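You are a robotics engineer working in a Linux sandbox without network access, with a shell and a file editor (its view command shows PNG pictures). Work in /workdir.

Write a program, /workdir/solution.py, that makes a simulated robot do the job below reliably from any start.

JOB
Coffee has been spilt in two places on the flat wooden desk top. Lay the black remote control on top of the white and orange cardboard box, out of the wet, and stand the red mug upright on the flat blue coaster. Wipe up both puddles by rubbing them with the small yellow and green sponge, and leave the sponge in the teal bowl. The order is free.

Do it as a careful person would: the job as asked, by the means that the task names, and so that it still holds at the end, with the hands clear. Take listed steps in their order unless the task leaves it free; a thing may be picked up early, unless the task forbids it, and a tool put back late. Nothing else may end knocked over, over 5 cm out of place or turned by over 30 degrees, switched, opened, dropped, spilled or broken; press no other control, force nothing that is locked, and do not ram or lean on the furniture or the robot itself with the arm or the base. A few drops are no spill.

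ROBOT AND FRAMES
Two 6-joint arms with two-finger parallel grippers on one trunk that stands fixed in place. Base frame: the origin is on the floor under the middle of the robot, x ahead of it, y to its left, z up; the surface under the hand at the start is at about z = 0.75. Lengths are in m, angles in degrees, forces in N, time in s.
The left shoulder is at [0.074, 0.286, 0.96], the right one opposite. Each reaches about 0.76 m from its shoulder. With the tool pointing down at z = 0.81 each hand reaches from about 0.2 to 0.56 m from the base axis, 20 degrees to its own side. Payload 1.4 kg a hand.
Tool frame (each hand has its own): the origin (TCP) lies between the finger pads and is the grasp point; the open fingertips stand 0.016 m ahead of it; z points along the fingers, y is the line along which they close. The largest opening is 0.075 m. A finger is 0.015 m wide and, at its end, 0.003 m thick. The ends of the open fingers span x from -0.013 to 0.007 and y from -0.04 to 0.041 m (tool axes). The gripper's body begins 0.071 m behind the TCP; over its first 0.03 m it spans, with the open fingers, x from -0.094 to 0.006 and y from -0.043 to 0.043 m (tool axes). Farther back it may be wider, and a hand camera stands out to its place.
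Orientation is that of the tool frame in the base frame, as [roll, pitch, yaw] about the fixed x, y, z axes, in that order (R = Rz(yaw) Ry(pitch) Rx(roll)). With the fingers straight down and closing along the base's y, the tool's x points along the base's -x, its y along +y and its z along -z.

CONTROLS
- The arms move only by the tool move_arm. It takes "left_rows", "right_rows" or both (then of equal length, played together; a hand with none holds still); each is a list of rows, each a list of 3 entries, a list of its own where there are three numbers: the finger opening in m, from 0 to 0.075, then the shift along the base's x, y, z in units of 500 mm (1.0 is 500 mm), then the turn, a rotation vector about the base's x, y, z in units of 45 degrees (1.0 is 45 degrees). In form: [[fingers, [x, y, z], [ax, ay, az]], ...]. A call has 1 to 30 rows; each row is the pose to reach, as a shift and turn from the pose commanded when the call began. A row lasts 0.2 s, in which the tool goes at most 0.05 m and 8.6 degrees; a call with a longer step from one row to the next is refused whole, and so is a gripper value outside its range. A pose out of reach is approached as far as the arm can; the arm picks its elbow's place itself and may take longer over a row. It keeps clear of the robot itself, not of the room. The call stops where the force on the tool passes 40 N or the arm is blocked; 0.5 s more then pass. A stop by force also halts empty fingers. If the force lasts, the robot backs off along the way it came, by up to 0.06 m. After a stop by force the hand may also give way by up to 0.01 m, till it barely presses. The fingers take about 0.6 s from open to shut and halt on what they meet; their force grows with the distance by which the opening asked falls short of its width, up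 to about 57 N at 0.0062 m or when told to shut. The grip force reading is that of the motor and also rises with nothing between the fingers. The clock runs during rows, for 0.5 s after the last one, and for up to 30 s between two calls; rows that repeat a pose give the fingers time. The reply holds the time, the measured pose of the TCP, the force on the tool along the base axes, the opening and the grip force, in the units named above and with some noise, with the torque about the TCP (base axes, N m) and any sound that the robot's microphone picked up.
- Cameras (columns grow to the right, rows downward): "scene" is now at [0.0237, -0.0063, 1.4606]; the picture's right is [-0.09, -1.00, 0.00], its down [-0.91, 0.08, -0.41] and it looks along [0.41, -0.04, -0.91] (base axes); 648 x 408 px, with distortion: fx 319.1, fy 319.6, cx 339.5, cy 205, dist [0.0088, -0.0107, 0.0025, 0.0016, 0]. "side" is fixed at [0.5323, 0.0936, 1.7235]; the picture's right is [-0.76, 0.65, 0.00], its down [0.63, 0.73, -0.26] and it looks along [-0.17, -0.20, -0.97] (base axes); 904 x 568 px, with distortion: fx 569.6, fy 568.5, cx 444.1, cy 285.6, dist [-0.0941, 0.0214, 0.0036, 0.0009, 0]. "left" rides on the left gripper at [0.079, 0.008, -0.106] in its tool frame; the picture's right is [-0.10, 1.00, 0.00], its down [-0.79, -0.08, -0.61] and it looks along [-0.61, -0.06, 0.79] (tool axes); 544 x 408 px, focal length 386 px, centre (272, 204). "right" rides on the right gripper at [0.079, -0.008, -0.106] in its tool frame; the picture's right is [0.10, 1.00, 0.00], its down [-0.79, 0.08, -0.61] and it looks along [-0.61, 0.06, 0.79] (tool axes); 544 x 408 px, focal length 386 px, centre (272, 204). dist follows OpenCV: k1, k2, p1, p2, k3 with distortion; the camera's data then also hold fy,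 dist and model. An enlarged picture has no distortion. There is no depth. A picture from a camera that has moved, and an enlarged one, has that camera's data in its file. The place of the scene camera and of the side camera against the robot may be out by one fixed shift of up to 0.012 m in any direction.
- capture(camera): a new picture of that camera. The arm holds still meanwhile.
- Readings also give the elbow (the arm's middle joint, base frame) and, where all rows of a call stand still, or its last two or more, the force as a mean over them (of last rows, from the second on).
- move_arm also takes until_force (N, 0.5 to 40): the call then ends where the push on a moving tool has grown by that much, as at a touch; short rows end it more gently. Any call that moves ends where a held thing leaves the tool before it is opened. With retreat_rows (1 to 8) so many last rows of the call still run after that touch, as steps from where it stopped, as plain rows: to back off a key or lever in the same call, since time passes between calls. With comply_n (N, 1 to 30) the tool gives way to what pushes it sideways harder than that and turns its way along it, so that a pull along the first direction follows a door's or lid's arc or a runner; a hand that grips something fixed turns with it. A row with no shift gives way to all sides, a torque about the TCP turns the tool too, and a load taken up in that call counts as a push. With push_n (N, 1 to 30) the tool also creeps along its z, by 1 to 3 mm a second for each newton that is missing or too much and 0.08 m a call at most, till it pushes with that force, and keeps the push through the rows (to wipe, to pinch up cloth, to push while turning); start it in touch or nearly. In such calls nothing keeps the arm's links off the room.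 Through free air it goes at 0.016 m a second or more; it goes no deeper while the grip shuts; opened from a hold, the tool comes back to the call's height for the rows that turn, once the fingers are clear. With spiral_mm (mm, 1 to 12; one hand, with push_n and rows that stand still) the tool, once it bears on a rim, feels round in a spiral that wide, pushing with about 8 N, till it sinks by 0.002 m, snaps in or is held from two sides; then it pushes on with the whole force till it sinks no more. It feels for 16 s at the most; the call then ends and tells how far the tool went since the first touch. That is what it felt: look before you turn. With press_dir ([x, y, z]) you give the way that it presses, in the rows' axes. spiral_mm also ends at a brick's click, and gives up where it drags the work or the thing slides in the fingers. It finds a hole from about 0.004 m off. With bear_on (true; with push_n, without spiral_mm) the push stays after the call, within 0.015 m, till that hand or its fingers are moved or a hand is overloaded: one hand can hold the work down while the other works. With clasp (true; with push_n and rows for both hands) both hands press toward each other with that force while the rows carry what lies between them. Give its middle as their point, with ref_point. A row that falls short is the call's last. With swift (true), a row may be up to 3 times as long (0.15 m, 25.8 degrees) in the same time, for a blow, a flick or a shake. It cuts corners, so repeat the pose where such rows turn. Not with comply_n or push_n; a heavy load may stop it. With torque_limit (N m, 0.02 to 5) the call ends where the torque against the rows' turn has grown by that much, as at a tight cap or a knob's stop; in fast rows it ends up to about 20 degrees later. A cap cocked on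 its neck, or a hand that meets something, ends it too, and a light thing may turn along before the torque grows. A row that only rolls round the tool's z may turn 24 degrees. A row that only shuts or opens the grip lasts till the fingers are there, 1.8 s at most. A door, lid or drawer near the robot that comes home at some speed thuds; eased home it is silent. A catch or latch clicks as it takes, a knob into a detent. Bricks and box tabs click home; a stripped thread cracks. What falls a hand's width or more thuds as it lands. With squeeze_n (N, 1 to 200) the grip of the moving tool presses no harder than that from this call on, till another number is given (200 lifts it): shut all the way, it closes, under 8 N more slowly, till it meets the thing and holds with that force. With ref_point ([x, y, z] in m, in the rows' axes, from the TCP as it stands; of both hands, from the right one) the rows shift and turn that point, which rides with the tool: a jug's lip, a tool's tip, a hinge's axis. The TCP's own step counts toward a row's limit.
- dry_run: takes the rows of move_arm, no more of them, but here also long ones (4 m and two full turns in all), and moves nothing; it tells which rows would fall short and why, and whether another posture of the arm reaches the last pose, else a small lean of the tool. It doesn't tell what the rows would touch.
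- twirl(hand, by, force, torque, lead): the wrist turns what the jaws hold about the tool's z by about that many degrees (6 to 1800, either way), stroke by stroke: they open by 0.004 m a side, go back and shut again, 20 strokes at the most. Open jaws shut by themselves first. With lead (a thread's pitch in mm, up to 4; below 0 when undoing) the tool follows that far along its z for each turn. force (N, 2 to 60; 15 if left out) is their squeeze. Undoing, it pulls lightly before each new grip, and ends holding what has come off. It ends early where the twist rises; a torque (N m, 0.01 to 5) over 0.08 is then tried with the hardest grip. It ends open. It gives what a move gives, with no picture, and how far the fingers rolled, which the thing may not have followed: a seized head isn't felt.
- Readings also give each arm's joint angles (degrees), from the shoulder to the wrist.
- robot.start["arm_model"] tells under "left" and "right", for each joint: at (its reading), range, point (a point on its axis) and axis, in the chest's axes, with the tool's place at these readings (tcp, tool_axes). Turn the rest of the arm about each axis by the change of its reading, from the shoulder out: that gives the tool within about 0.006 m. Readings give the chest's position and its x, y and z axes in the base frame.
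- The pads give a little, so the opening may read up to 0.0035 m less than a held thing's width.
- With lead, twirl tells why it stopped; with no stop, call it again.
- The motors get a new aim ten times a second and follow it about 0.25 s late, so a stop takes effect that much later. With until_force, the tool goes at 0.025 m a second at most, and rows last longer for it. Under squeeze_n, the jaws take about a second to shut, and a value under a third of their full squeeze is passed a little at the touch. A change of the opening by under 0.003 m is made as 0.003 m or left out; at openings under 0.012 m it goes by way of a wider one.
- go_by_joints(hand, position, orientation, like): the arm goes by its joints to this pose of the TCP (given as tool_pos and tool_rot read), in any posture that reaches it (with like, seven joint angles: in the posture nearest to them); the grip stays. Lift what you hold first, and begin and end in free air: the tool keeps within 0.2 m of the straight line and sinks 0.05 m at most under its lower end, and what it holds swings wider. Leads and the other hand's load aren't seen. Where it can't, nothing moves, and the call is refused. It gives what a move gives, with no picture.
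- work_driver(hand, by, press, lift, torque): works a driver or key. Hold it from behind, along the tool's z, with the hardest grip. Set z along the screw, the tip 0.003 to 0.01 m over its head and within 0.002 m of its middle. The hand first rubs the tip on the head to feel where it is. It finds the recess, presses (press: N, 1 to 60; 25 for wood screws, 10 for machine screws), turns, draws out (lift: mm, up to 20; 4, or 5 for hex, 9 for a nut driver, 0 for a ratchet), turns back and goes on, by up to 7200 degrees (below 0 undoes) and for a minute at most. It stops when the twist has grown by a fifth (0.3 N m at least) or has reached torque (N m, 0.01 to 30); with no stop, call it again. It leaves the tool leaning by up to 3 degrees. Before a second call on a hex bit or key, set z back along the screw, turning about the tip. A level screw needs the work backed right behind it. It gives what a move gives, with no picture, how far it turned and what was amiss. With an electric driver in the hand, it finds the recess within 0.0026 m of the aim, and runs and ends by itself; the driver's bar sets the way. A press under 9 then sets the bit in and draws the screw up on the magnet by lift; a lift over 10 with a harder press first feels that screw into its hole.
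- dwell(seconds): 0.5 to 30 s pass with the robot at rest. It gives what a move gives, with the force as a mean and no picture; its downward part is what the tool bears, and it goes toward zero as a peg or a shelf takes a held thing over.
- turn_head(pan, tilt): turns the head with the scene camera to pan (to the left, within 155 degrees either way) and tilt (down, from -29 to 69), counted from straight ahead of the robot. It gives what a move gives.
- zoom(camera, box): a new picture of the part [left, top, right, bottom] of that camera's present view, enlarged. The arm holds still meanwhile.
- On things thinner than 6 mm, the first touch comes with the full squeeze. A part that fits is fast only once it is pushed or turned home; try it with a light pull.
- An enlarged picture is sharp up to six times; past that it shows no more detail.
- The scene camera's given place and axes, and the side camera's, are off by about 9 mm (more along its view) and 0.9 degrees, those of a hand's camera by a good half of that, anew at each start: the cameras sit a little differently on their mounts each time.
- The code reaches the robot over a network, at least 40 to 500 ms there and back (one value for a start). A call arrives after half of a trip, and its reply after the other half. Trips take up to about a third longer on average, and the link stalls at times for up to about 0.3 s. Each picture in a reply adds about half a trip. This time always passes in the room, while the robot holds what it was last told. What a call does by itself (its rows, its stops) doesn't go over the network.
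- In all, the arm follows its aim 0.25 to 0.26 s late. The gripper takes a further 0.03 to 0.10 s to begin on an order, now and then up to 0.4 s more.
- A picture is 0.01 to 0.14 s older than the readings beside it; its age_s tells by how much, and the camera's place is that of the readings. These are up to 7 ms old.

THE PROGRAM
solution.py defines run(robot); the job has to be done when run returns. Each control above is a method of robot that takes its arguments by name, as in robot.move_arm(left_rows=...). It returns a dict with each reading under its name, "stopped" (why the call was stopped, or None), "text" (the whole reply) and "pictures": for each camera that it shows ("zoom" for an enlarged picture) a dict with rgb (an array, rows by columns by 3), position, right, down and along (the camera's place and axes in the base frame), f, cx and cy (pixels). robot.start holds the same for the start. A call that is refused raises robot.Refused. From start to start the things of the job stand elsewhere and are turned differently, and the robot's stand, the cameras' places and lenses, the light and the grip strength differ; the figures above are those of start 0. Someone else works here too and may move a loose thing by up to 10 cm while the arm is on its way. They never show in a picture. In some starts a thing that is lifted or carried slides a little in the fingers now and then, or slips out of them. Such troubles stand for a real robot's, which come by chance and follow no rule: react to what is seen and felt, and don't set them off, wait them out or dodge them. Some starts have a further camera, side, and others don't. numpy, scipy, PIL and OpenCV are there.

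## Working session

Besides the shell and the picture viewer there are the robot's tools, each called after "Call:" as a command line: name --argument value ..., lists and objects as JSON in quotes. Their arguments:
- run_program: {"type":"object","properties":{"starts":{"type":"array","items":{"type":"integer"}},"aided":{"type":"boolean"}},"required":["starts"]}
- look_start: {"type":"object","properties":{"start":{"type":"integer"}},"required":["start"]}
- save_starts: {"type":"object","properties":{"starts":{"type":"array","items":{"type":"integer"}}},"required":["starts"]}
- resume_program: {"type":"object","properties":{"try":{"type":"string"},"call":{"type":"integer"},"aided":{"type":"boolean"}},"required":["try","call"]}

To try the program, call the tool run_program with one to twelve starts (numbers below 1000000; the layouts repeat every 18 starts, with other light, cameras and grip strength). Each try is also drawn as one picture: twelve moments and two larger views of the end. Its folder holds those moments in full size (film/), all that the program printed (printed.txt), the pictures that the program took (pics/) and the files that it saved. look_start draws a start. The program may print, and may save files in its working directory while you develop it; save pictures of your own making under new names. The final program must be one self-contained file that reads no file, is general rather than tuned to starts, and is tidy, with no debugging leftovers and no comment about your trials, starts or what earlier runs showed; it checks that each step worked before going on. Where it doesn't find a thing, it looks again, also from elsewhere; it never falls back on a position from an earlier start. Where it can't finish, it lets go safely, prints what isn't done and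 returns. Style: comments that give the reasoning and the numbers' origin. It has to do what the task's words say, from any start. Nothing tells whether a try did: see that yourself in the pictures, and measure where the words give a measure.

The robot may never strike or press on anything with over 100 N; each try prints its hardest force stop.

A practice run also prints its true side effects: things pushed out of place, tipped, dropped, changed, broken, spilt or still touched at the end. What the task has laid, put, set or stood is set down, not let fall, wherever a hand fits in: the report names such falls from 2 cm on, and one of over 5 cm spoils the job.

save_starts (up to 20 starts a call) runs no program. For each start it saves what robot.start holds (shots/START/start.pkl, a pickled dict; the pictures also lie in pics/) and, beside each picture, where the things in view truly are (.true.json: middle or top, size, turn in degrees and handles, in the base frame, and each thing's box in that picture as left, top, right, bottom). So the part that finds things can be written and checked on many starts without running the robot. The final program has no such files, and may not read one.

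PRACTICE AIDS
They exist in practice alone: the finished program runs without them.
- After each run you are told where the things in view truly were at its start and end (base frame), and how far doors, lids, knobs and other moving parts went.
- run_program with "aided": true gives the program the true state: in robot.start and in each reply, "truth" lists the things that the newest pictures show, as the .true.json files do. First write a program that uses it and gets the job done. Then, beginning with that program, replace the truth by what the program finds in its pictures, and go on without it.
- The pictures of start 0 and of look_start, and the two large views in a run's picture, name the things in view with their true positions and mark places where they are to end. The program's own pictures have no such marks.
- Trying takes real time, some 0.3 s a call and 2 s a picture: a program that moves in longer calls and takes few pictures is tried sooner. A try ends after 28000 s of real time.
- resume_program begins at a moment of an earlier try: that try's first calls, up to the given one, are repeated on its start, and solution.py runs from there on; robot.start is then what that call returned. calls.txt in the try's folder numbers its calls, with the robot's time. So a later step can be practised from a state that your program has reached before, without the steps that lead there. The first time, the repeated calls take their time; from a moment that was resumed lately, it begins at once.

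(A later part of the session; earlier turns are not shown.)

```bash
cd /workdir; cat src/e_plan.py; cat dev/mk.sh dev/build.sh dev/z_dev.py dev/rec.py dev/edit.py
```

```text
# ------------------------------------------------------------------------------ finding room

# A microphone hangs from a boom over the far left of the desk, at the height of the wrist. It is
# ahead of this point, to its left and above it: by up to 0.15 m, depending on where the robot stands.
MICROPHONE, MICROPHONE_SPREAD = np.array([0.47, 0.12, 1.05]), 0.15

# A hand first looks at a thing from where its middle lies here in the tool's axes: it then shows
# whole, between the picture's edge and the fingertips. The second look is from just over the grasp.
LOOK_AT = np.array([-0.035, 0.0, 0.13])
NEAR_LOOK = 0.038              # the fingertips are then still 13 mm above the thing


def holds_for(name, thing):
    """The ways to take a thing, each with what speaks against it (0 is best)."""
    shape = thing.shape
    if name == "mug":
        # It is wider than the fingers open, so they pinch its wall just under the rim. The coaster
        # is only reached with the hand leaning far forward, which also keeps the wrist under the
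        # microphone. Held by its left wall, the mug stays in view of the head.
        return [(Hold(name, shape, np.array([-0.003, -side * 0.037, 0.011 - shape.height]), yaw, tilt, 0.05),
                 abs(tilt - 56) / 100 + 0.3 * (side < 0))
                for side in (1, -1) for tilt in (56, 50, 42, 34) for yaw in range(0, 360, 10)]
    # The others are taken across. At a tilt of 25 the hand's camera sees them best.
    turns = list(itertools.product((0, 180), range(5, 45, 5)))
    if name == "sponge":       # by its upper 23 mm, so that the fingertips stay clear while it rubs
        foot = (0.023 - shape.height - TIP_DROP) * UP
        return [(Hold(name, shape, foot, yaw, tilt, OPEN), abs(tilt - 25) / 100) for yaw, tilt in turns]
    # The remote with the fingertips 3 mm off the desk. Where the box stands close by, the finger
    # on that side comes down close to the remote, or short of its middle and so past the box's corner.
    return [(Hold(name, shape, np.array([short, 0.0, -TIP_DROP - 0.003]), yaw, tilt, 0.066, aside),
             abs(tilt - 25) / 100 + 20 * abs(aside) + 120 * short ** 2)
            for yaw, tilt in turns for aside in (0.0, -0.008, 0.008) for short in (0.0, 0.025, 0.045)]


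class Planner:
    """Rates poses of one arm among the things as they now stand, all in that arm's own readings."""

    def __init__(self, arm, desk, without=()):
        self.arm = arm
        without = set(without) | ({arm.load.name} if arm.load else set())
        self.obstacles = [PLATFORM] + [thing.shifted(arm.offset) for name, thing in desk.things.items()
                                       if name not in without]

    def room(self, pose, width, hold=None):
        """Least distance of the hand, and of what it holds, from the obstacles."""
        balls = np.vstack(self.arm.body(pose, width) + ((hold.thing_at(pose).balls(),) if hold else ()))
        return min((thing.gap(balls[:, :3]) - balls[:, 3]).min() for thing in self.obstacles)

    def rate(self, pose, width, hold=None):
        """1 with 2 cm of room and 15 degrees to spare in every joint; under 0 it can't be done.

        The hand's model is generous, so up to 5 mm of overlap mean a brush at the worst.
        """
        reach = self.arm.posture(pose)[0] / 15
        return reach if reach < 0 else min(reach, (self.room(pose, width, hold) + 0.005) / 0.025, 1.0)

    def grasp_pose(self, hold, thing):
        heading = self.arm.facing(thing.foot, thing.yaw - hold.yaw)
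        return hold.pose_for(thing.foot + hold.aside * along(heading + 90), heading)

    def rate_grasp(self, hold, thing):
        pose = self.grasp_pose(hold, thing)
        rating = self.rate(pose, hold.opening)
        if rating > 0 and thing.shape is MUG:
            rating = min(rating, thing.handle_gap(self.arm.body(pose, hold.opening)[0][:, :3]).min() / 0.02)
        return rating

    def look_pose(self, hold, thing):
        """A pose that looks at a thing from as steeply above as reach and room allow."""
        heading = self.grasp_pose(hold, thing).heading
        poses = [Pose(thing.foot + thing.shape.height / 2 * UP, heading, tilt) for tilt in (10, 20, 30, 40)]
        return max((pose.shifted(-pose.axes @ LOOK_AT) for pose in poses),
                   key=lambda pose: min(self.rate(pose, hold.opening), 0.7) - 10 * self.overhead(pose) - pose.tilt / 500)

    def best_place(self, hold, foot, yaw=None):
        """The best way to set a held thing down at a place, lying about along yaw if given.

        Returns its rating, what speaks against it, and the pose (None if there is no way).
        """
        own = bearing(foot - self.arm.base)
        if yaw is None:
            headings = [(own + off, abs(off - 10) / 300) for off in range(-60, 61, 10)]
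        else:
            headings = [(self.arm.facing(foot, yaw + end + off - hold.yaw), abs(off) / 70)
                        for end in (0, 180) for off in range(-30, 31, 10)]
        best = (-np.inf, 0.0, None)
        for heading, against in headings:
            pose = hold.pose_for(foot, heading)
            raised = pose.shifted(0.045 * UP)              # as when the hand comes and leaves
            rating = min(self.rate(pose, hold.opening, hold), self.arm.posture(raised)[0] / 8)
            against += 2 * self.overhead(raised)
            if rating > 0 and rating - against > best[0] - best[1]:
                best = (rating, against, pose)
        return best

    def overhead(self, pose):
        """The risk, from 0 to 1, that the wrist meets the microphone."""
        balls = self.arm.posture(pose)[1]
        return np.clip((balls[:, :3] + balls[:, 3:] - MICROPHONE) / MICROPHONE_SPREAD, 0, 1).prod(axis=1).max()

    def raised(self, poses, margin):
        """The course with each pose as low as the things under it allow, and no slope over 45 degrees."""
        arm = self.arm
        heights = np.full(len(poses), min(poses[0].pos[2], poses[-1].pos[2]))
        heights[[0, -1]] = poses[0].pos[2], poses[-1].pos[2]
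        for k, pose in enumerate(poses):
            while heights[k] < 1.02 and self.room(pose.at_height(heights[k]), arm.width, arm.load) < margin:
                heights[k] += 0.008
        way = np.cumsum([level_gap(a.pos, b.pos) for a, b in zip(poses[:1] + poses, poses)])
        heights = (heights - np.abs(way[:, None] - way)).max(axis=1)
        return [pose.at_height(z) for pose, z in zip(poses, heights)]

    def way_to(self, end, margin, pace):
        """A course to above the end: direct, or round by a point where that keeps off microphone and joint ends."""
        arm, start = self.arm, self.arm.pose

        def rated(*corners):
            poses = [start]
            for corner in corners:
                poses += arm.course(poses[-1], corner, pace)
            poses = self.raised(poses, margin)
            risk = sum(self.overhead(pose) ** 2 + 0.1 * max(3 - arm.posture(pose)[0], 0) for pose in poses)
            return risk + 0.001 * len(poses), risk, poses

        options = [rated(end)]
        if options[0][1] > 0.001:
            ends = np.array([arm.polar(start), arm.polar(end)])
            for swing in np.linspace(ends[:, 0].min() - 15, ends[:, 0].max(), 5):
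                for radius in (0.30, 0.43, 0.56):
                    via = arm.from_polar(swing, radius, 0.0, 0.0, 0.0).pos
                    before, after = level_gap(start.pos, via), level_gap(via, end.pos)
                    mix = (after * ends[0] + before * ends[1]) / (before + after)
                    options.append(rated(arm.from_polar(swing, radius, *mix[2:]), end))
        return min(options, key=lambda option: option[0])[2]

    def strokes(self, hold, wet):
        """Poses for rubbing a wet patch: from side to side, working back toward the robot.

        Pushed ahead, the sponge digs in, as the wrist gives way downward; sideways it slides.
        It trails the aim by up to 15 mm, so its middle is sent right to the patch's sides.
        """
        middle = (wet.min(axis=0) + wet.max(axis=0)) / 2
        best = (-np.inf, None)
        for off in range(-60, 61, 15):
            heading = bearing(middle - self.arm.base) + off
            frame = turn(heading * UP)
            own = (wet - middle) @ frame
            low, high = own.min(axis=0), own.max(axis=0)
            ahead = (low[0] + high[0]) / 2 + max((high[0] - low[0]) / 2 - 0.025, 0.008) * np.linspace(1, -1, 7)
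            sides = (low[1] + high[1]) / 2 + max((high[1] - low[1]) / 2 + 0.005, 0.028) * (-1.0) ** np.arange(7)
            poses, cut = [], 0.0
            for spot in np.c_[ahead, sides, np.zeros(7)] @ frame.T:
                # A stroke is cut short where it would come within 1 cm of something.
                for share in np.linspace(1, 0, 11):
                    pose = hold.pose_for(middle + share * spot, heading)
                    if self.rate(pose, self.arm.width, hold) > 0.6:
                        break
                poses.append(pose)
                cut += 1 - share
            rating = min(self.rate(pose, self.arm.width, hold) for pose in poses) - cut - abs(off) / 200
            if rating > best[0]:
                best = (rating, poses)
        return best[1]
#!/bin/bash
cd /workdir; bash dev/build.sh; cat dev/sol.py dev/rec.py dev/z_dev.py > solution.py; python3 -m py_compile solution.py; date
#!/bin/bash
cd /workdir; cat src/[a-y]_*.py > dev/sol.py


_run=run
def run(robot):
    robot=Rec(robot)
    try: _run(robot)
    finally: robot.save()


# ---- development only
import pickle
class Rec:
    def __init__(s,robot): s._r=robot; s.start=robot.start; s.Refused=robot.Refused; s.log=[('start',{},robot.start)]
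    def __getattr__(s,name):
        f=getattr(s._r,name)
        def call(**kw):
            r=f(**kw); s.log.append((name,kw,r))
            if r.get('stopped'): print('  STOP',r['time'],r['stopped'][:70])
            return r
        return call
    def note(s,*a): s.log.append(('note',{},a))
    def save(s): pickle.dump(s.log,open('log.pkl','wb'))
def true_thing(T,name):
    key={'mug':'mug','coaster':'printed coaster','box':'thermal box','remote':'remote control','bowl':'food bowl','sponge':'sponge'}[name]
    t=[t for t in T if t['name']==key][0]; c=np.array(t['centre'],float); shape=globals()[name.upper()]
    if name=='sponge':
        k=np.array(t['corners'])[:,:2]; e=[k[1]-k[0],k[2]-k[1]]; e=max(e,key=np.linalg.norm)
        return Thing(shape,np.r_[c[:2],c[2]-0.016],bearing(e))
    yaw=t['yaw']+(90 if name=='remote' else 0); c[2]=t['foot_top_z'][0]
    if name=='mug': c=c-0.019*along(yaw)
    return Thing(shape,c,yaw)
def mm(v): return np.round(np.array(v)*1000,1)
def sub(path,old,new,count=1):
    path='/workdir/src/'+path
    s=open(path).read(); assert s.count(old)>=1,(path,old); open(path,'w').write(s.replace(old,new,count))
def between(path,start,end,new):
    path='/workdir/src/'+path
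    s=open(path).read(); a=s.index(start); b=s.index(end,a) if end else len(s); open(path,'w').write(s[:a]+new+s[b:])
```

```bash
cd /workdir; cat src/f_job.py
```

```text
# ------------------------------------------------------------------------------ the job

SPONGE_SQUEEZE = 0.62          # share of its width that the sponge is squeezed to: about 8 N
# What the fingers read in a sound grip. The mug's wall is 4.5 mm thick, but a flat finger
# spans its curve, and the more so the deeper it reaches in.
GRIP_WIDTHS = {"mug": (0.0065, 0.015), "remote": (0.036, 0.047)}


class Job:
    def __init__(self, robot):
        self.left, self.right = self.arms = [Arm(robot, side) for side in ("left", "right")]
        self.desk = Desk(robot, self.arms)
        self.seen = set()
        self.has_rubbed = self.dry = False
        for arm in self.arms:
            first = View(robot.start["pictures"][arm.side]), arm.pos, arm.axes
            self.clear_away(arm)
            arm.calibrate([first, (arm.take(), arm.pos, arm.axes)])
        self.desk.calibrate()

    @staticmethod
    def parked(arm):
        """High up at its own side, where it is out of the head's view."""
        return Pose(np.array([0.24, 0.43 * arm.outward, 1.0]), 30 * arm.outward, 0.0)

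    def planner(self, arm, *without):
        return Planner(arm, self.desk, without)

    def travel(self, arm, end):
        """Go to a pose clear of everything. A load goes gently and no higher than it must."""
        if not arm.load:
            arm.drop_trim()
        # Under the mug's weight the hand hangs up to 2 cm lower than it reads.
        margin = 0.03 if arm.load and arm.load.shape is MUG else 0.02
        pace = 0.02 if arm.load else 0.03
        way = self.planner(arm).way_to(end, margin, pace)
        arm.play(arm.course(arm.pose, way[0], pace) + way[1:] + arm.course(way[-1], end, pace))
        self.check_load(arm)

    def check_load(self, arm):
        if arm.load and not arm.holds():
            raise Setback(f"the {arm.load.name} has slipped out of the fingers")

    # -- taking and setting down

    def choose_hold(self, arm, name, places):
        """The hold that suits both the grasp and the places where the thing has to go: (planner, foot, yaw)."""
        thing = self.desk.things[name].shifted(arm.offset)
        # The open fingers fit into the bowl beside the sponge.
        planner = self.planner(arm, name, "bowl" if self.rests_on(name, "bowl", 0.05) else None)
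        rated = [(planner.rate_grasp(hold, thing),
                  against + 4 * planner.overhead(planner.grasp_pose(hold, thing).shifted(0.06 * UP)), hold)
                 for hold, against in holds_for(name, thing)]
        best, best_rating = None, -np.inf
        for grasp, against, hold in sorted(rated, key=lambda entry: entry[1] - entry[0]):
            if grasp > 0 and grasp - against > best_rating:
                ratings, drawbacks, _ = zip(*(there.best_place(hold, foot, yaw) for there, foot, yaw in places))
                rating = min(grasp, *ratings) - against - max(drawbacks)
                if rating > best_rating:
                    best, best_rating = hold, rating
        if best is None:
            raise Setback(f"there is no way to take the {name} where it has to go")
        return best

    def close_in(self, arm, hold):
        """Bring the open fingers round a thing, guided by the hand's camera."""
        name = hold.name
        planner = self.planner(arm)
        thing = self.desk.things[name].shifted(arm.offset)
        level = self.desk.things[name].foot[2]
        arm.opening = hold.opening
        self.travel(arm, planner.look_pose(hold, thing))
        if self.desk.has_changed(name):
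            raise Setback("something has been moved")
        # Head and hand disagree by up to 3 cm sideways and 2 cm in height.
        view = arm.look()
        thing = search(view, thing, 0.036, [thing.yaw], 0.02)
        thing, lean = refine(view, thing, rise=0.012, lean=3.0, pivot=arm.pos)
        if thing.support < SURE or abs(thing.foot[2] - level) > 0.03:
            raise Setback(f"the {arm.side} hand doesn't find the {name}")
        arm.move(planner.grasp_pose(hold, thing).shifted(NEAR_LOOK * UP), 0.015)
        # From so near only part of the thing shows, so the first look's findings are kept to within 1 cm.
        view = arm.look(lean)
        thing = search(view, thing, 0.008, [thing.yaw], 0.008)
        thing = refine(view, thing, slack=0.005, twist=5.0, rise=0.005, lean=1.5, pivot=arm.pos)[0]
        if thing.support < SURE:
            raise Setback(f"the {name} isn't under the fingers")
        arm.offset = thing.foot - self.desk.things[name].foot
        grasp = planner.grasp_pose(hold, thing)
        arm.pose = grasp.at_height(arm.pose.pos[2])
        if arm.sink(grasp.pos[2], 0.007, 0.008) and arm.pos[2] > grasp.pos[2] + 0.007:
            raise Setback(f"the {arm.side} hand has met something on its way down")

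    def take(self, arm, hold):
        """Grip a thing and lift it."""
        self.close_in(arm, hold)
        arm.set_opening(SPONGE_SQUEEZE * hold.shape.width if hold.name == "sponge" else 0.0)
        least, most = GRIP_WIDTHS.get(hold.name, (arm.opening - 0.005, arm.opening + 0.005))
        if not (arm.holds() and least < arm.width < most):
            raise Setback(f"the fingers didn't close properly on the {hold.name}")
        arm.load, arm.taken_from = hold, self.desk.things.pop(hold.name)
        arm.drop_trim()
        arm.move(replace(arm.pose, pos=arm.pos + 0.045 * UP), 0.012)
        arm.make_up()
        self.check_load(arm)

    def sight_load(self, arm, z):
        """Once the held thing bears on a level, the head sees exactly where it is. Put the offset right by that.

        Returns the correction.
        """
        carried = arm.carried()
        guess = replace(carried, foot=np.r_[carried.foot[:2], z])
        fit = seek(self.desk.picture(guess.foot + 0.03 * UP, 0.14), guess, 0.028, 0.0)
        correction = (guess.foot - fit.foot) * (fit.support > SURE)
        arm.offset = arm.offset + correction
        return correction

    def set_on(self, arm, name, rise):
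        """Set the held thing down on another, so high above that one's foot, and let go once it sits right."""
        desk, shape = self.desk, arm.load.shape
        desk.survey()
        for attempt in range(5):
            base = desk.things[name]
            goal = base.foot + rise * UP
            down = self.planner(arm, name).best_place(arm.load, goal + arm.offset,
                                                      base.yaw if shape is REMOTE else None)[2]
            if down is None:
                raise Setback(f"the {name} is out of reach")
            hover = down.shifted((base.top - goal[2] + 0.04) * UP)
            self.travel(arm, hover)
            if desk.has_changed(name):
                continue
            # The lag has to grow by more than the thing's weight: 4 N for the mug, 1 N for the others.
            bears = arm.sink(down.pos[2] - 0.03, 0.011 if shape is MUG else 0.006, 0.005)
            self.check_load(arm)
            if bears and not desk.has_changed(name):
                if shape is MUG:
                    self.sight_load(arm, goal[2])
                elif shape is not REMOTE and arm.carried().foot[2] > base.top - 0.012:     # on the bowl's rim
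                    self.sight_load(arm, arm.carried().foot[2])
                # The coaster is only 16 mm wider than the mug's foot; box and bowl leave more play.
                if level_gap(arm.carried().foot, goal) < (0.007 if shape is MUG else 0.012) + 0.002 * attempt:
                    return self.let_go(arm)
            arm.move(arm.pose.at_height(hover.pos[2]), 0.015)
        raise Setback(f"the {arm.load.name} doesn't come to sit on the {name}")

    def let_go(self, arm):
        """Open the fingers and draw them out, up and back along their own slant."""
        arm.relax(0.004)
        self.desk.things[arm.load.name] = arm.carried()
        arm.set_opening(arm.load.opening)
        arm.load = None
        arm.move(arm.pose.shifted(0.045 * UP - 0.015 * along(arm.pose.heading)), 0.015)

    def put_aside(self, arm):
        """Set the held thing down on the free place nearest to where it was taken."""
        arm.move(arm.pose.shifted(0.04 * UP), 0.015)
        self.desk.survey()
        planner = self.planner(arm)
        grid = np.arange(-0.12, 0.121, 0.02)
        home = np.r_[arm.taken_from.foot[:2], MAT_Z] + arm.offset
        for shift in sorted((np.array([x, y, 0.0]) for x in grid if x > -0.03 for y in grid), key=np.linalg.norm):
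            rating, _, down = planner.best_place(arm.load, home + shift)
            if rating > 0.3:
                self.travel(arm, down.shifted(0.04 * UP))
                return
        raise Setback(f"there is no free place for the {arm.load.name}")

    def clear_away(self, arm):
        """Bring a hand from wherever it is back to its side, empty."""
        parked = self.parked(arm)
        for attempt in range(4):
            try:
                if arm.load and arm.holds():
                    if attempt < 2:    # after that, wherever it is will have to do
                        self.put_aside(arm)
                    arm.sink(DESK_Z - 0.03 - arm.load.foot[2], 0.011, 0.005)
                    self.let_go(arm)
                arm.load = None
                if np.linalg.norm(arm.pos - parked.pos) > 0.03:
                    arm.drop_trim()
                    if arm.opening < arm.width + 0.003 and arm.holds():
                        arm.set_opening(min(arm.width + 0.035, OPEN))
                    # At this height the fingers pass over a mug, wherever it may have got to.
                    arm.move(arm.pose.at_height(max(arm.pose.pos[2], 0.885)), 0.025)
                    arm.opening = OPEN
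                    self.travel(arm, parked)
                    arm.check_aim()
                return
            except Setback as setback:
                print(f"While clearing the {arm.side} hand away: {setback}.")

    # -- the steps

    def move_onto(self, name, base_name):
        arm, base = self.left, self.desk.things[base_name]
        goal = base.foot + base.shape.height * UP + arm.offset
        place = self.planner(arm, name, base_name), goal, base.yaw if name == "remote" else None
        self.take(arm, self.choose_hold(arm, name, [place]))
        if name == "mug":      # under its weight the hand reaches this much farther out than it reads
            arm.offset = arm.offset - 0.006 * along(bearing(goal - arm.base))
        self.set_on(arm, base_name, base.shape.height)

    def use_sponge(self):
        arm, desk = self.right, self.desk
        # The strokes reach up to 4 cm beyond a puddle's middle.
        places = [puddle.mean(axis=0) for puddle in desk.puddles]
        places = [place + 0.04 * along(bearing(place - arm.base)) for place in places]
        places.append(desk.things["bowl"].foot)
        planner = self.planner(arm, *desk.things)
        self.take(arm, self.choose_hold(arm, "sponge", [(planner, place + arm.offset, None) for place in places]))
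        if not self.dry:
            self.wipe_up(arm)
        self.set_on(arm, "bowl", SPONGE_IN_BOWL)

    def wipe_up(self, arm):
        """Rub wherever the head sees coffee, until it sees none."""
        # From here the hand hides neither the puddles nor the bowl.
        aside = arm.load.pose_for(np.array([0.33, -0.36, DESK_Z + 0.07]), -10.0)
        for rounds_left in range(6, -1, -1):
            self.travel(arm, aside)
            self.desk.survey()
            patches = [patch for patch in map(self.desk.still_wet, self.desk.puddles) if len(patch)]
            self.dry = not patches and len(self.desk.puddles) == 2
            if not patches or not rounds_left:
                return
            self.has_rubbed = True
            # The farthest comes last: from there the offset holds best for the bowl.
            for patch in sorted(patches, key=lambda patch: patch[:, 0].mean()):
                self.rub(arm, patch + arm.offset)

    def rub(self, arm, wet):
        poses = self.planner(arm).strokes(arm.load, wet)
        level = poses[0].pos[2]
        self.travel(arm, poses[0].shifted(0.035 * UP))
        arm.drop_trim()
        arm.sink(level - 0.02, 0.004, 0.004)
        level = arm.pose.pos[2]
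        correction = self.sight_load(arm, DESK_Z)
        for pose in poses:
            arm.move(pose.shifted(correction).at_height(level), 0.016)
            self.check_load(arm)
            if level_gap(arm.pos, arm.pose.pos) > 0.028:   # it sticks: press less
                level += 0.003
        arm.move(replace(arm.pose, pos=arm.pos + 0.04 * UP), 0.015)

    # -- what is left to do

    def missing(self):
        """The things of the job that the latest survey didn't show. The coaster may hide under the mug."""
        return NAMES - self.seen - {"wallet"} - ({"coaster"} if self.rests_on("mug", "coaster", 0.05) else set())

    def look_over(self):
        """Survey the desk, and look from elsewhere for what doesn't show."""
        desk = self.desk
        self.seen = desk.survey()
        for side in (0.3, -0.3):       # farther to each side
            if self.missing():
                self.seen |= desk.survey(desk.picture(np.array([0.42, side, DESK_Z]), 0.24), self.missing())
        for arm in self.arms:          # from the side and high up, a hand sees behind the box and the mug
            if self.missing():
                try:
                    self.travel(arm, Pose(np.array([0.32, 0.38 * arm.outward, 0.98]), -40 * arm.outward, 0.0))
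                    self.seen |= desk.survey(arm.look(), self.missing())
                except Setback as setback:
                    print(f"While looking round: {setback}.")
                self.clear_away(arm)
        if len(desk.puddles) < 2 and not self.has_rubbed:
            desk.find_puddles()

    def rests_on(self, name, base, within):
        """Whether a thing was just seen on another, within a distance of its middle."""
        things = self.desk.things
        return (name in self.seen and base in things and level_gap(things[name].foot, things[base].foot) < within
                and (base == "bowl" or things[name].foot[2] > things[base].top - 0.003))

    def undone(self):
        """The steps that the latest survey shows not to be done: (words, things needed, action)."""
        steps = []
        if not self.rests_on("mug", "coaster", 0.014):
            steps.append(("standing the mug on the coaster", {"mug", "coaster"},
                          lambda: self.move_onto("mug", "coaster")))
        if not self.rests_on("remote", "box", 0.025):
            steps.append(("laying the remote on the box", {"remote", "box"},
                          lambda: self.move_onto("remote", "box")))
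        if not self.dry or not self.rests_on("sponge", "bowl", 0.035):
            steps.append(("leaving the sponge in the bowl" if self.dry else "wiping up the coffee",
                          {"sponge", "bowl"}, self.use_sponge))
        return steps

    def work(self):
        tries = Counter()
        while True:
            self.look_over()
            steps = [step for step in self.undone() if step[1] <= self.seen and tries[step[0]] < 4]
            if not steps:
                return
            words, _, action = steps[0]
            tries[words] += 1
            try:
                action()
            except Setback as setback:
                print(f"While {words}: {setback}.")
            for arm in self.arms:
                self.clear_away(arm)


def run(robot):
    job = Job(robot)
    job.work()
    left = [words for words, _, _ in job.undone()]
    print("Not done: " + "; ".join(left) + "." if left else "All is done.")
```

```bash
cd /workdir/dev; ls; cat common.py chg.py tl.py hf.py show.py replay.py; cat /tmp/a.txt | head -40
```

```text
a.png
b.png
build.sh
chg.py
colstat.py
common.py
edit.py
expA.py
fingerfit.py
hand.pkl
hf.py
kin.py
mic.py
mk.sh
probe_head.py
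rec.py
replay.py
show.py
sol.py
t1.py
t10.py
t11.py
t12.py
t13.py
t14.py
t15.py
t16.py
t17.py
t18.py
t19.py
t2.py
t20.py
t3.py
t4.py
t5.py
t6.py
t7.py
t8.py
t9.py
tl.py
z_dev.py
import pickle, json, glob, os, numpy as np, cv2
def load(s): return pickle.load(open(f'/workdir/shots/{s}/start.pkl','rb'))
def truth(s):
    T={}
    for f in glob.glob(f'/workdir/shots/{s}/pics/*.true.json'):
        for t in json.load(open(f))['things']: T.setdefault(t['name'],t)
    return T
def sheet(ims,cols,path,labels=None):
    h=max(i.shape[0] for i in ims); w=max(i.shape[1] for i in ims)
    rows=(len(ims)+cols-1)//cols
    out=np.zeros((rows*h,cols*w,3),np.uint8)
    for k,i in enumerate(ims):
        i=np.ascontiguousarray(i).copy()
        if labels: cv2.putText(i,str(labels[k]),(4,18),0,0.6,(255,255,0),2)
        r,c=divmod(k,cols); out[r*h:r*h+i.shape[0],c*w:c*w+i.shape[1]]=i
    cv2.imwrite(path,out[...,::-1])
from scipy.spatial.transform import Rotation as Rot
from scipy.optimize import least_squares
np.set_printoptions(precision=4,suppress=True,linewidth=170)
def cam(p):
    K=np.array([[p['f'],0,p['cx']],[0,p.get('fy',p['f']),p['cy']],[0,0,1.]])
    return K,np.array(p.get('dist',np.zeros(5)),float),Rot.from_matrix(np.array([p['right'],p['down'],p['along']]).T).as_matrix(),np.array(p['position'],float)
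def ray(p,uv):
    K,D,R,c=cam(p); n=cv2.undistortPoints(np.array(uv,float).reshape(-1,1,2),K,D).reshape(-1,2)
    return c,np.c_[n,np.ones(len(n))]@R.T
def proj(p,X,R=None,c=None):
    K,D,R0,c0=cam(p); R=R0 if R is None else R; c=c0 if c is None else c
    return cv2.projectPoints((np.array(X,float).reshape(-1,3)-c)@R,np.zeros(3),np.zeros(3),K,D)[0].reshape(-1,2)
def true_thing(S,T,name):
    key={'mug':'mug','coaster':'printed coaster','box':'thermal box','remote':'remote control','bowl':'food bowl','sponge':'sponge'}[name]
    t=T[key]; c=np.array(t['centre'],float); shape=getattr(S,name.upper())
    if name=='sponge':
        k=np.array(t['corners'])[:,:2]; e=[k[1]-k[0],k[2]-k[1]]; e=max(e,key=np.linalg.norm)
        return S.Thing(shape,np.r_[c[:2],c[2]-0.016],S.bearing(e))
    yaw=t['yaw']+(90 if name=='remote' else 0); c[2]=t['foot_top_z'][0]
    if name=='mug': c=c-0.019*S.along(yaw)
    return S.Thing(shape,c,yaw)
def draw(S,view,things,im=None,lean=None,pivot=None,col=(255,0,255)):
    im=(255*(view.rgb/255.)**0.7).astype(np.uint8) if im is None else im
    for t in things:
        P=S.outline(view,t)[0]
        if t.shape is S.MUG: P=np.vstack([P,t.handle()])
        if lean is not None: P=(P-pivot)@S.turn(lean)+pivot
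        for q in view.project(P):
            if np.abs(q).max()<5000: cv2.circle(im,(int(round(q[0])),int(round(q[1]))),1,col,-1)
    return im
"""every has_changed==True in these runs: which thing, and the truth"""
from replay import *
ims=[];labs=[]
for run in sys.argv[1:]:
    def hook(S,R):
        f=S.Desk.has_changed; g=S.Desk.survey; last={}
        def survey(self,view=None,names=S.NAMES):
            view=view or self.overview(); last['v']=view; last['s']=g(self,view,names); return last['s']
        def hc(self,name):
            before=dict(self.things); r=f(self,name)
            if r:
                T=truth_at(R.L,R.i); v=last['v']; ch=[n for n in last['s']&set(before) if S.level_gap(before[n].foot,self.things[n].foot)>.012]
                print(run,R.i,name,'seen' if name in last['s'] else 'UNSEEN',[(n,before[n].foot.round(3),self.things[n].foot.round(3),round(float(self.things[n].support),2),true_thing(S,T,n).foot.round(3) if n!='wallet' else 0) for n in ch])
                im=(255*(v.rgb/255.)**.7).astype(np.uint8); im[v.hidden>0]=im[v.hidden>0]*0.75+(0,0,60)
                im=draw(S,v,[before[n] for n in ch or [name]],im,col=(0,255,0)); ims.append(draw(S,v,[self.things[n] for n in ch],im)); labs.append(f'{run[-2:]}:{R.i}')
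            return r
        S.Desk.has_changed=hc; S.Desk.survey=survey
    import io,contextlib
    replay(run,hook=hook)
pickle.dump((ims,labs),open(f'/tmp/chg_{sys.argv[1]}.pkl','wb'))
import sys; from common import *
run=sys.argv[1]; L=pickle.load(open(f'/workdir/runs/{run}/log.pkl','rb')); a=int(sys.argv[2]); b=int(sys.argv[3])
aim={s:np.array(L[0][2][s+'_tool_pos']) for s in('left','right')}; last={}
short={'mug':'mug','remote control':'rem','sponge':'spo','thermal box':'box','printed coaster':'coa','food bowl':'bowl','leather wallet':'wal'}
for i,(n,k,r) in enumerate(L):
    out=''
    if n=='move_arm':
        s='left' if 'left_rows' in k else 'right'; rows=k[s+'_rows']; p=np.array(r[s+'_tool_pos']); aim[s]=aim[s]+0.5*np.array(rows[-1][1])
        R=Rot.from_euler('xyz',r[s+'_tool_rot'],degrees=True).as_matrix()
        out=f"{r['time']:.0f}s {s[0]} n{len(rows)} {p.round(3)} lag{((p-aim[s])*1000).round().astype(int)} h{np.degrees(np.arctan2(R[1,1],R[0,1]))-90:.0f} t{np.degrees(np.arccos(-R[2,2])):.0f} w{r[s+'_width']*1000:.1f} g{r[s+'_gripper_force']:.0f} F{np.round(r[s+'_force']).astype(int)} {(r['stopped'] or '')[:60]}"
        ex=[l for l in r['text'].split('\n') if not l.startswith(('left','right','chest','head','time','stopped'))]
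        if ex: out+=str(ex)
        if r['stopped']: aim[s]=p
    elif n in('capture','zoom'): out=n[0]+':'+k['camera']
    else: out=n
    for t in (r.get('truth') or []) if isinstance(r,dict) else []:
        if t['name'] in short:
            v=(tuple(t['centre']),t.get('yaw'),t.get('tilt'))
            if last.get(t['name'])!=v: out+=f" {short[t['name']]}{list(v[0])},{v[1]},{v[2]}"; last[t['name']]=v
    if a<=i<=b: print(i,out)
"""hf.py RUN call...: the refine results at these calls, drawn (green guess, magenta fit), with truth"""
import sys; from replay import *
run=sys.argv[1]; calls=list(map(int,sys.argv[3:])); shapes=sys.argv[2].split(',')
S,L,job,fits=replay(run,max(calls)+1); ims=[]; labs=[]
for c in calls:
    im=None; T=truth_at(L,c+3)
    for i,view,guess,k,(out,tip) in fits:
        name=[n for n in shapes if getattr(S,n.upper())==guess.shape]
        if i==c and name:
            t=true_thing(S,T,name[0])
            print(i,name[0],'guess',guess.foot.round(3),round(guess.yaw),'fit',out.foot.round(3),round(out.yaw),'sup %.2f'%out.support,'lean',tip.round(1),'true',t.foot.round(3),round(t.yaw))
            if im is None: im=(255*(view.rgb/255.)**0.7).astype(np.uint8); im[view.hidden>0]=im[view.hidden>0]*0.8+(0,0,40)
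            im=draw(S,view,[guess],im,col=(0,255,0)); im=draw(S,view,[out],im,tip,k.get('pivot',out.foot))
    if im is not None: ims.append(im); labs.append(c)
sheet(ims,min(len(ims),2 if len(ims)<5 else 3),'/workdir/dev/a.png',labs)
import sys; from common import *
run=sys.argv[1]; L=pickle.load(open(f'/workdir/runs/{run}/log.pkl','rb'))
idx=[i for i,(n,k,r) in enumerate(L) if n in('capture','zoom')]
sel=eval(sys.argv[2]) if len(sys.argv)>2 else idx
cols=int(sys.argv[3]) if len(sys.argv)>3 else 3
sc=float(sys.argv[4]) if len(sys.argv)>4 else 1
print(idx)
ims=[cv2.resize(list(L[i][2]['pictures'].values())[0]['rgb'],None,fx=sc,fy=sc,interpolation=cv2.INTER_AREA) for i in sel]
sheet(ims,cols,'/workdir/dev/a.png',sel)
"""replay RUN: runs the run's own solution.py against its log; records every refine() result"""
import sys,types; from common import *
class Done(Exception): pass
class Fake:
    class Refused(Exception): pass
    def __init__(s,L,stop): s.L=[e for e in L]; s.i=0; s.start=L[0][2]; s.stop=stop
    def __getattr__(s,name):
        def call(**kw):
            s.i+=1
            while s.i<len(s.L) and s.L[s.i][0]=='note': s.i+=1
            if s.i>=len(s.L) or s.i>s.stop: raise Done()
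            n,k,r=s.L[s.i]
            if n!=name: print('diverged at',s.i,n,name); raise Done()
            return r
        return call
def module(path):
    S=types.ModuleType('S'); sys.modules['S']=S; exec(compile(open(path).read(),path,'exec'),S.__dict__); return S
def replay(run,stop=9999,path=None,hook=None):
    L=pickle.load(open(f'/workdir/runs/{run}/log.pkl','rb'))
    S=module(path or f'/workdir/runs/{run}/solution.py'); R=Fake(L,stop); fits=[]
    f0=S.refine
    def refine(view,guess,*a,**k):
        out=f0(view,guess,*a,**k); fits.append((R.i,view,guess,k,out)); return out
    S.refine=refine
    if hook: hook(S,R)
    job=S.Job.__new__(S.Job)
    try: job.__init__(R); job.work()
    except (Done,S.Setback): pass
    return S,L,job,fits
def truth_at(L,i):
    T={}
    for n,k,r in L[:i+1]:
        if isinstance(r,dict):
            for t in r.get('truth') or []: T[t['name']]=t
    return T
014_start29 13 mug seen [('mug', array([0.429, 0.079, 0.753]), array([0.463, 0.124, 0.753]), 0.76, array([0.452, 0.115, 0.753]))]
While standing the mug on the coaster: something has been moved.
While standing the mug on the coaster: the left arm was stopped: stopped in row 5 (left hand): the held thing left the tool; the commanded pose is now the measured one.
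014_start29 109 remote UNSEEN [('wallet', array([ 0.639, -0.083,  0.75 ]), array([ 0.629, -0.075,  0.75 ]), 0.77, 0)]
While laying the remote on the box: something has been moved.
While laying the remote on the box: the left hand has met something on its way down.
014_start57 51 remote seen [('wallet', array([ 0.679, -0.039,  0.75 ]), array([ 0.671, -0.029,  0.75 ]), 0.72, 0)]
While laying the remote on the box: something has been moved.
```

```bash
cd /workdir; ls runs | tail -30; cat runs/014_start24/printed.txt; cd dev; python tl.py 014_start24 0 140 2>&1 | cut -c1-220
```

```text
009_start30
009_start31
009_start9
010_start19
011_start19
012_start19
013_start19
013_start20
013_start23
013_start24
013_start25
013_start26
013_start28
013_start29
013_start30
013_start31
013_start32
013_start33
014_start19
014_start24
014_start29
014_start30
014_start32
014_start36
014_start39
014_start40
014_start45
014_start52
014_start53
014_start57
While standing the mug on the coaster: the left hand doesn't find the mug.
While standing the mug on the coaster: the left hand doesn't find the mug.
Not done: standing the mug on the coaster.
0 start rem[0.515, -0.05, 0.76],92.0,0 box[0.48, 0.12, 0.783],-90.0,0 mug[0.335, 0.176, 0.8],140.0,0 coa[0.597, 0.146, 0.76],81.0,0 spo[0.34, -0.21, 0.766],None,None bowl[0.481, -0.315, 0.771],23.0,0
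1 turn_head
2 c:scene
3 2s l n1 [0.309 0.127 0.983] lag[0 0 0] h-0 t0 w75.0 g0 F[0 0 0] 
4 5s l n13 [0.239 0.429 0.996] lag[-1 -1 -4] h30 t1 w75.0 g0 F[ 2  1 -1] 
5 c:left
6 7s r n1 [ 0.334 -0.211  0.983] lag[ 0 -1  0] h0 t0 w75.0 g0 F[-1 -1 -1] 
7 9s r n10 [ 0.24  -0.429  0.996] lag[ 0  1 -3] h-30 t1 w75.0 g0 F[ 1  0 -2] 
8 c:right
9 z:scene
10 z:scene
11 z:scene
12 17s l n17 [0.314 0.222 0.923] lag[-3  1  1] h-70 t10 w50.0 g0 F[-2  1 -1] 
13 z:scene
14 c:left
15 22s l n11 [0.386 0.175 0.886] lag[2 0 3] h-70 t56 w50.0 g0 F[1 0 2] 
16 c:left
17 23s l n1 [0.384 0.166 0.878] lag[2 0 4] h-70 t56 w50.0 g0 F[0 1 2] 
18 24s l n1 [0.382 0.169 0.87 ] lag[ 1 -1  3] h-70 t56 w50.0 g0 F[-2 -1  3] 
19 25s l n1 [0.384 0.171 0.861] lag[ 1 -1  2] h-70 t56 w50.0 g0 F[-1 -1  2] 
20 25s l n1 [0.384 0.171 0.854] lag[1 0 3] h-70 t56 w50.0 g0 F[2 0 0] 
21 26s l n1 [0.383 0.171 0.845] lag[1 0 2] h-70 t56 w50.0 g0 F[-1  1  2] 
22 27s l n1 [0.384 0.17  0.841] lag[1 1 2] h-70 t56 w50.0 g0 F[0 0 2] 
23 28s l n2 [0.383 0.169 0.841] lag[-1 -1  2] h-70 t56 w9.6 g55 F[0 0 3]  mug[0.337, 0.172, 0.801],142.0,0
24 30s l n4 [0.375 0.173 0.873] lag[ -8   4 -12] h-69 t54 w8.4 g55 F[ 1 -1 -6]  mug[0.329, 0.171, 0.83],145.0,3
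25 30s l n1 [0.383 0.172 0.882] lag[ -8   6 -16] h-70 t55 w8.2 g55 F[ 1  0 -5]  mug[0.338, 0.17, 0.837],145.0,5
26 z:scene
27 39s l n20 [0.57  0.163 0.913] lag[-12   1 -17] h26 t54 w8.0 g56 F[-8  5 -4]  mug[0.575, 0.12, 0.866],-120.0,6
28 40s l n2 [0.569 0.176 0.894] lag[-11   0 -14] h32 t54 w8.0 g55 F[-3  0 -2]  mug[0.579, 0.133, 0.848],-114.0,6
29 z:scene
30 42s l n1 [0.572 0.18  0.889] lag[-12   0 -13] h32 t55 w8.0 g55 F[-2  1  0]  mug[0.582, 0.136, 0.844],-113.0,6
31 43s l n1 [0.573 0.18  0.884] lag[-12   0 -13] h33 t55 w8.0 g55 F[-2 -1 -2]  mug[0.583, 0.136, 0.838],-113.0,6
32 44s l n1 [0.575 0.179 0.881] lag[-10  -1 -11] h33 t55 w8.0 g56 F[ 0 -1 -1]  mug[0.585, 0.136, 0.835],-113.0,6
33 45s l n1 [0.571 0.18  0.875] lag[-11   0 -13] h33 t55 w8.0 g55 F[ 2 -3 -1]  mug[0.581, 0.137, 0.828],-113.0,6
34 46s l n1 [0.573 0.18  0.871] lag[-11   1 -11] h33 t55 w8.0 g55 F[ 2 -2  0]  mug[0.583, 0.137, 0.825],-113.0,6
35 46s l n1 [0.572 0.18  0.867] lag[-11   1 -11] h33 t55 w8.0 g55 F[ 0  0 -1]  mug[0.583, 0.137, 0.821],-113.0,6
36 47s l n1 [0.573 0.18  0.862] lag[-11   1 -11] h33 t55 w8.0 g54 F[-3  2  0]  mug[0.583, 0.137, 0.816],-113.0,6
37 48s l n1 [0.575 0.179 0.861] lag[-9  0 -7] h33 t55 w8.0 g55 F[-2  2  1]  mug[0.587, 0.136, 0.816],-113.0,6
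38 49s l n1 [0.577 0.178 0.86 ] lag[-4 -2 -2] h33 t56 w8.0 g55 F[ 1 -1  2]  mug[0.589, 0.135, 0.816],-113.0,7
39 49s l n1 [0.576 0.179 0.86 ] lag[ 0 -2  3] h33 t56 w8.0 g55 F[ 4 -2  2]  mug[0.59, 0.135, 0.816],-112.0,7
40 z:scene
41 z:scene mug[0.59, 0.136, 0.816],-112.0,7
42 52s l n1 [0.576 0.178 0.859] lag[ 0 -2  3] h34 t56 w8.0 g55 F[-6  5  1]  mug[0.59, 0.136, 0.816],-111.0,6
43 54s l n2 [0.576 0.178 0.86 ] lag[ 0 -1  4] h34 t56 w50.0 g0 F[-1  0  0]  mug[0.596, 0.141, 0.814],-109.0,0
44 56s l n4 [0.562 0.172 0.892] lag[-2  2 -9] h34 t55 w50.0 g0 F[ 0  1 -3] 
45 57s l n1 [0.562 0.172 0.892] lag[-2  2 -9] h34 t55 w50.0 g0 F[ 0  1 -2] 
46 61s l n18 [0.237 0.427 0.999] lag[-3 -3 -1] h30 t0 w75.0 g0 F[1 0 0] 
47 z:scene
48 68s l n18 [0.508 0.1   0.899] lag[0 1 3] h36 t40 w50.0 g0 F[-4  4 -1] 
49 z:scene
50 c:left
51 73s l n8 [0.579 0.186 0.889] lag[ 0 -2 -6] h36 t56 w50.0 g0 F[ 8 -6 -1] 
52 c:left
53 74s l n1 [0.587 0.196 0.89 ] lag[-3  0  4] h36 t56 w50.0 g0 F[-6  2  1] 
54 74s l n1 [0.588 0.192 0.883] lag[0 1 5] h36 t56 w50.0 g0 F[-2  1  2] 
55 75s l n1 [0.586 0.19  0.877] lag[1 0 6] h36 t56 w50.0 g0 F[-2  1  2] 
56 76s l n1 [0.583 0.191 0.869] lag[0 0 7] h36 t56 w50.0 g0 F[2 0 1] 
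57 77s l n1 [0.585 0.191 0.859] lag[0 0 5] h36 t56 w50.0 g0 F[-4  2  2] 
58 78s l n1 [0.586 0.191 0.859] lag[1 0 7] h36 t56 w50.0 g0 F[-1  0  2] 
59 78s l n1 [0.585 0.19  0.858] lag[ 2 -1  8] h36 t56 w50.0 g0 F[0 0 2] 
60 80s l n2 [0.588 0.189 0.859] lag[ 4 -2  9] h36 t57 w7.6 g55 F[ 1 -1  2]  mug[0.607, 0.146, 0.815],-97.0,2
61 81s l n5 [0.574 0.194 0.871] lag[-14   5 -33] h35 t53 w7.4 g55 F[-4  2 -6]  mug[0.587, 0.153, 0.822],-98.0,6
62 82s l n1 [0.59  0.187 0.907] lag[-11   3 -29] h36 t56 w7.4 g55 F[11 -5 -4]  mug[0.607, 0.145, 0.86],-97.0,2
63 z:scene mug[0.608, 0.145, 0.86],-97.0,2
64 87s l n3 [0.577 0.175 0.904] lag[-11   3 -26] h34 t56 w7.4 g55 F[ 4 -2 -3]  mug[0.592, 0.132, 0.857],-99.0,2
65 z:scene
66 90s l n1 [0.572 0.177 0.897] lag[-12   2 -28] h33 t56 w7.4 g54 F[10 -6 -4]  mug[0.587, 0.134, 0.849],-99.0,2
67 90s l n1 [0.574 0.177 0.896] lag[-12   2 -23] h34 t56 w7.4 g55 F[ 3 -3 -2]  mug[0.59, 0.133, 0.85],-100.0,2
68 91s l n1 [0.575 0.178 0.896] lag[-10   3 -18] h34 t56 w7.4 g55 F[ 1 -1 -1]  mug[0.591, 0.132, 0.85],-100.0,2
69 92s l n1 [0.572 0.177 0.89 ] lag[-11   3 -19] h33 t56 w7.4 g55 F[ 3 -1 -2]  mug[0.588, 0.134, 0.844],-100.0,2
70 92s l n1 [0.574 0.177 0.89 ] lag[-11   3 -14] h33 t57 w7.4 g55 F[-1 -1 -1]  mug[0.59, 0.133, 0.845],-100.0,2
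71 93s l n1 [0.573 0.177 0.886] lag[-11   2 -13] h33 t57 w7.4 g55 F[ 0  0 -1]  mug[0.59, 0.133, 0.842],-100.0,2
72 94s l n1 [0.574 0.177 0.882] lag[-11   2 -12] h33 t57 w7.4 g55 F[-3  2  0]  mug[0.59, 0.133, 0.837],-100.0,2
73 95s l n1 [0.574 0.177 0.878] lag[-10   2 -12] h33 t57 w7.4 g55 F[0 0 0]  mug[0.591, 0.132, 0.833],-100.0,2
74 96s l n1 [0.573 0.177 0.872] lag[-11   3 -12] h33 t57 w7.4 g55 F[ 0 -1 -1]  mug[0.589, 0.133, 0.827],-100.0,2
75 96s l n1 [0.573 0.177 0.868] lag[-11   2 -12] h33 t57 w7.4 g55 F[-4  2  0]  mug[0.59, 0.133, 0.822],-100.0,2
76 97s l n1 [0.574 0.177 0.862] lag[-11   2 -12] h33 t57 w7.4 g55 F[ 1 -1 -1]  mug[0.59, 0.133, 0.817],-100.0,2
77 98s l n1 [0.575 0.176 0.86 ] lag[-9  2 -9] h33 t57 w7.4 g55 F[0 0 0]  mug[0.592, 0.132, 0.815],-100.0,2
78 99s l n1 [0.577 0.176 0.86 ] lag[-6  1 -5] h33 t58 w7.4 g55 F[ 3 -1  2]  mug[0.594, 0.131, 0.816],-100.0,3
79 z:scene
80 z:scene mug[0.595, 0.131, 0.816],-100.0,3
81 102s l n5 [0.57  0.179 0.899] lag[-13   4 -30] h33 t56 w7.4 g55 F[-1  1 -7]  mug[0.585, 0.135, 0.852],-100.0,2
82 104s l n5 [0.535 0.2   0.906] lag[ -8   1 -24] h45 t56 w7.4 g55 F[ 6 -3 -2]  mug[0.56, 0.161, 0.86],-88.0,1
83 z:scene
84 106s l n1 [0.534 0.2   0.905] lag[ -8   1 -19] h45 t56 w7.4 g55 F[ 6 -3 -2]  mug[0.559, 0.161, 0.861],-88.0,1
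85 107s l n1 [0.534 0.201 0.905] lag[ -7   1 -14] h45 t56 w7.4 g55 F[ 8 -6 -1]  mug[0.559, 0.161, 0.861],-88.0,2
86 108s l n1 [0.535 0.201 0.904] lag[ -6   1 -10] h45 t57 w7.4 g56 F[ 4 -4  1]  box[0.481, 0.12, 0.785],-90.0,2 mug[0.561, 0.161, 0.861],-88.0,2
87 109s l n1 [0.536 0.201 0.904] lag[-4  1 -5] h45 t57 w7.4 g55 F[ 3 -3  2]  box[0.483, 0.12, 0.786],-90.0,4 mug[0.562, 0.161, 0.861],-87.0,3
88 110s l n1 [0.536 0.2   0.904] lag[-1  1  0] h46 t58 w7.4 g55 F[ 4 -3  1]  box[0.484, 0.12, 0.789],-90.0,7 mug[0.565, 0.161, 0.862],-87.0,4
89 110s l n1 [0.536 0.201 0.903] lag[2 1 4] h46 t59 w7.4 g54 F[ 4 -3  3]  box[0.485, 0.12, 0.79],-90.0,9 mug[0.565, 0.162, 0.862],-87.0,5
90 z:scene
91 z:scene box[0.48, 0.12, 0.783],-90.0,0 mug[0.562, 0.162, 0.858],-87.0,4
92 114s l n1 [0.536 0.201 0.9  ] lag[0 0 1] h46 t56 w7.4 g56 F[-7  6 -1]  box[0.479, 0.12, 0.783],-90.0,0 mug[0.562, 0.161, 0.856],-87.0,2
93 116s l n2 [0.536 0.201 0.9  ] lag[0 1 1] h46 t56 w49.8 g0 F[0 0 0]  mug[0.576, 0.216, 0.813],-81.0,18
94 117s l n4 [0.524 0.191 0.934] lag[ -2   1 -10] h46 t55 w49.8 g0 F[ 0  2 -4] 
95 118s l n1 [0.524 0.191 0.934] lag[ -2   1 -10] h46 t55 w49.8 g0 F[ 0  1 -2] 
96 122s l n17 [0.24  0.428 1.   ] lag[ 0 -2  0] h30 t0 w74.8 g0 F[-3 -1 -3] 
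97 z:scene
98 z:scene
99 z:scene
100 131s l n13 [0.318 0.38  0.98 ] lag[-2  0  0] h-39 t0 w74.8 g0 F[-3  0 -2] 
101 c:left
102 133s l n1 [0.318 0.38  0.98 ] lag[-2  0  0] h-39 t0 w74.8 g0 F[-3  0 -2] 
103 137s l n13 [0.239 0.428 0.997] lag[-1 -2 -3] h30 t1 w74.8 g0 F[ 0 -1 -1] 
104 140s l n13 [0.449 0.224 0.882] lag[-7  0 -1] h10 t39 w49.8 g0 F[-2  2  0] 
105 z:scene
106 c:left
107 143s l n1 [0.452 0.223 0.884] lag[-4  0 -1] h10 t40 w49.8 g0 F[-7  1  0] 
108 147s l n13 [0.239 0.428 0.997] lag[-1 -2 -3] h30 t1 w74.8 g0 F[ 1  0 -2] 
109 z:scene
110 z:scene
111 z:scene
112 155s l n13 [0.318 0.38  0.98 ] lag[-2  0  0] h-39 t0 w74.8 g0 F[-4 -1 -1] 
113 c:left
114 158s l n1 [0.318 0.38  0.98 ] lag[-2  0  0] h-39 t0 w74.8 g0 F[-3 -1 -2] 
115 161s l n13 [0.239 0.429 0.997] lag[-1 -1 -3] h29 t1 w74.8 g0 F[ 1  0 -1] 
116 165s l n13 [0.452 0.223 0.883] lag[-4 -1 -1] h10 t40 w49.8 g0 F[-4  1  0] 
117 z:scene
118 c:left
119 168s l n1 [0.452 0.223 0.883] lag[-4  0 -2] h10 t40 w49.8 g0 F[-2  1 -3] 
120 172s l n13 [0.241 0.427 0.998] lag[ 1 -3 -1] h30 t1 w74.8 g0 F[ 1 -2 -2] 
121 z:scene
122 z:scene
123 z:scene
124 180s l n13 [0.318 0.379 0.98 ] lag[-2 -1  0] h-39 t0 w74.8 g0 F[-1 -1 -1] 
125 c:left
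126 182s l n1 [0.318 0.379 0.98 ] lag[-2 -1  0] h-40 t0 w74.8 g0 F[-3 -1 -2] 
127 186s l n13 [0.239 0.429 0.997] lag[-1 -1 -3] h30 t1 w74.8 g0 F[ 0  0 -2] 
128 191s l n20 [ 0.403 -0.025  0.877] lag[1 1 2] h3 t20 w65.8 g0 F[-4  5 -1]  wal[0.663, -0.137, 0.757],None,None
129 z:scene
130 c:left
131 195s l n10 [ 0.507 -0.049  0.814] lag[ 0 -4  7] h4 t25 w65.8 g0 F[-7  5  0] 
132 c:left
133 196s l n1 [ 0.51  -0.048  0.808] lag[ 0 -4  9] h4 t25 w65.8 g0 F[-3  2  2] 
134 196s l n1 [ 0.511 -0.048  0.799] lag[ 0 -4  8] h4 t25 w65.8 g0 F[-1 -1  1] 
135 197s l n1 [ 0.513 -0.049  0.793] lag[ 0 -5  9] h4 t26 w65.8 g0 F[ 3 -5  1] 
136 198s l n1 [ 0.513 -0.049  0.785] lag[-1 -4 10] h4 t26 w65.8 g0 F[ 0 -1  2] 
137 199s l n1 [ 0.513 -0.049  0.773] lag[-2 -4  6] h4 t25 w65.8 g0 F[ 5 -5  0] 
138 200s l n2 [ 0.515 -0.051  0.771] lag[ 0 -6  4] h4 t26 w41.6 g55 F[ 4 -4  1]  rem[0.515, -0.048, 0.76],92.0,1
139 202s l n5 [ 0.502 -0.042  0.8  ] lag[ -5   2 -15] h4 t24 w41.6 g56 F[ 4 -4 -3]  rem[0.503, -0.037, 0.789],92.0,3
140 203s l n1 [ 0.505 -0.045  0.817] lag[ -5   0 -14] h4 t25 w41.6 g55 F[12 -9 -2]  rem[0.506, -0.04, 0.805],92.0,2
```

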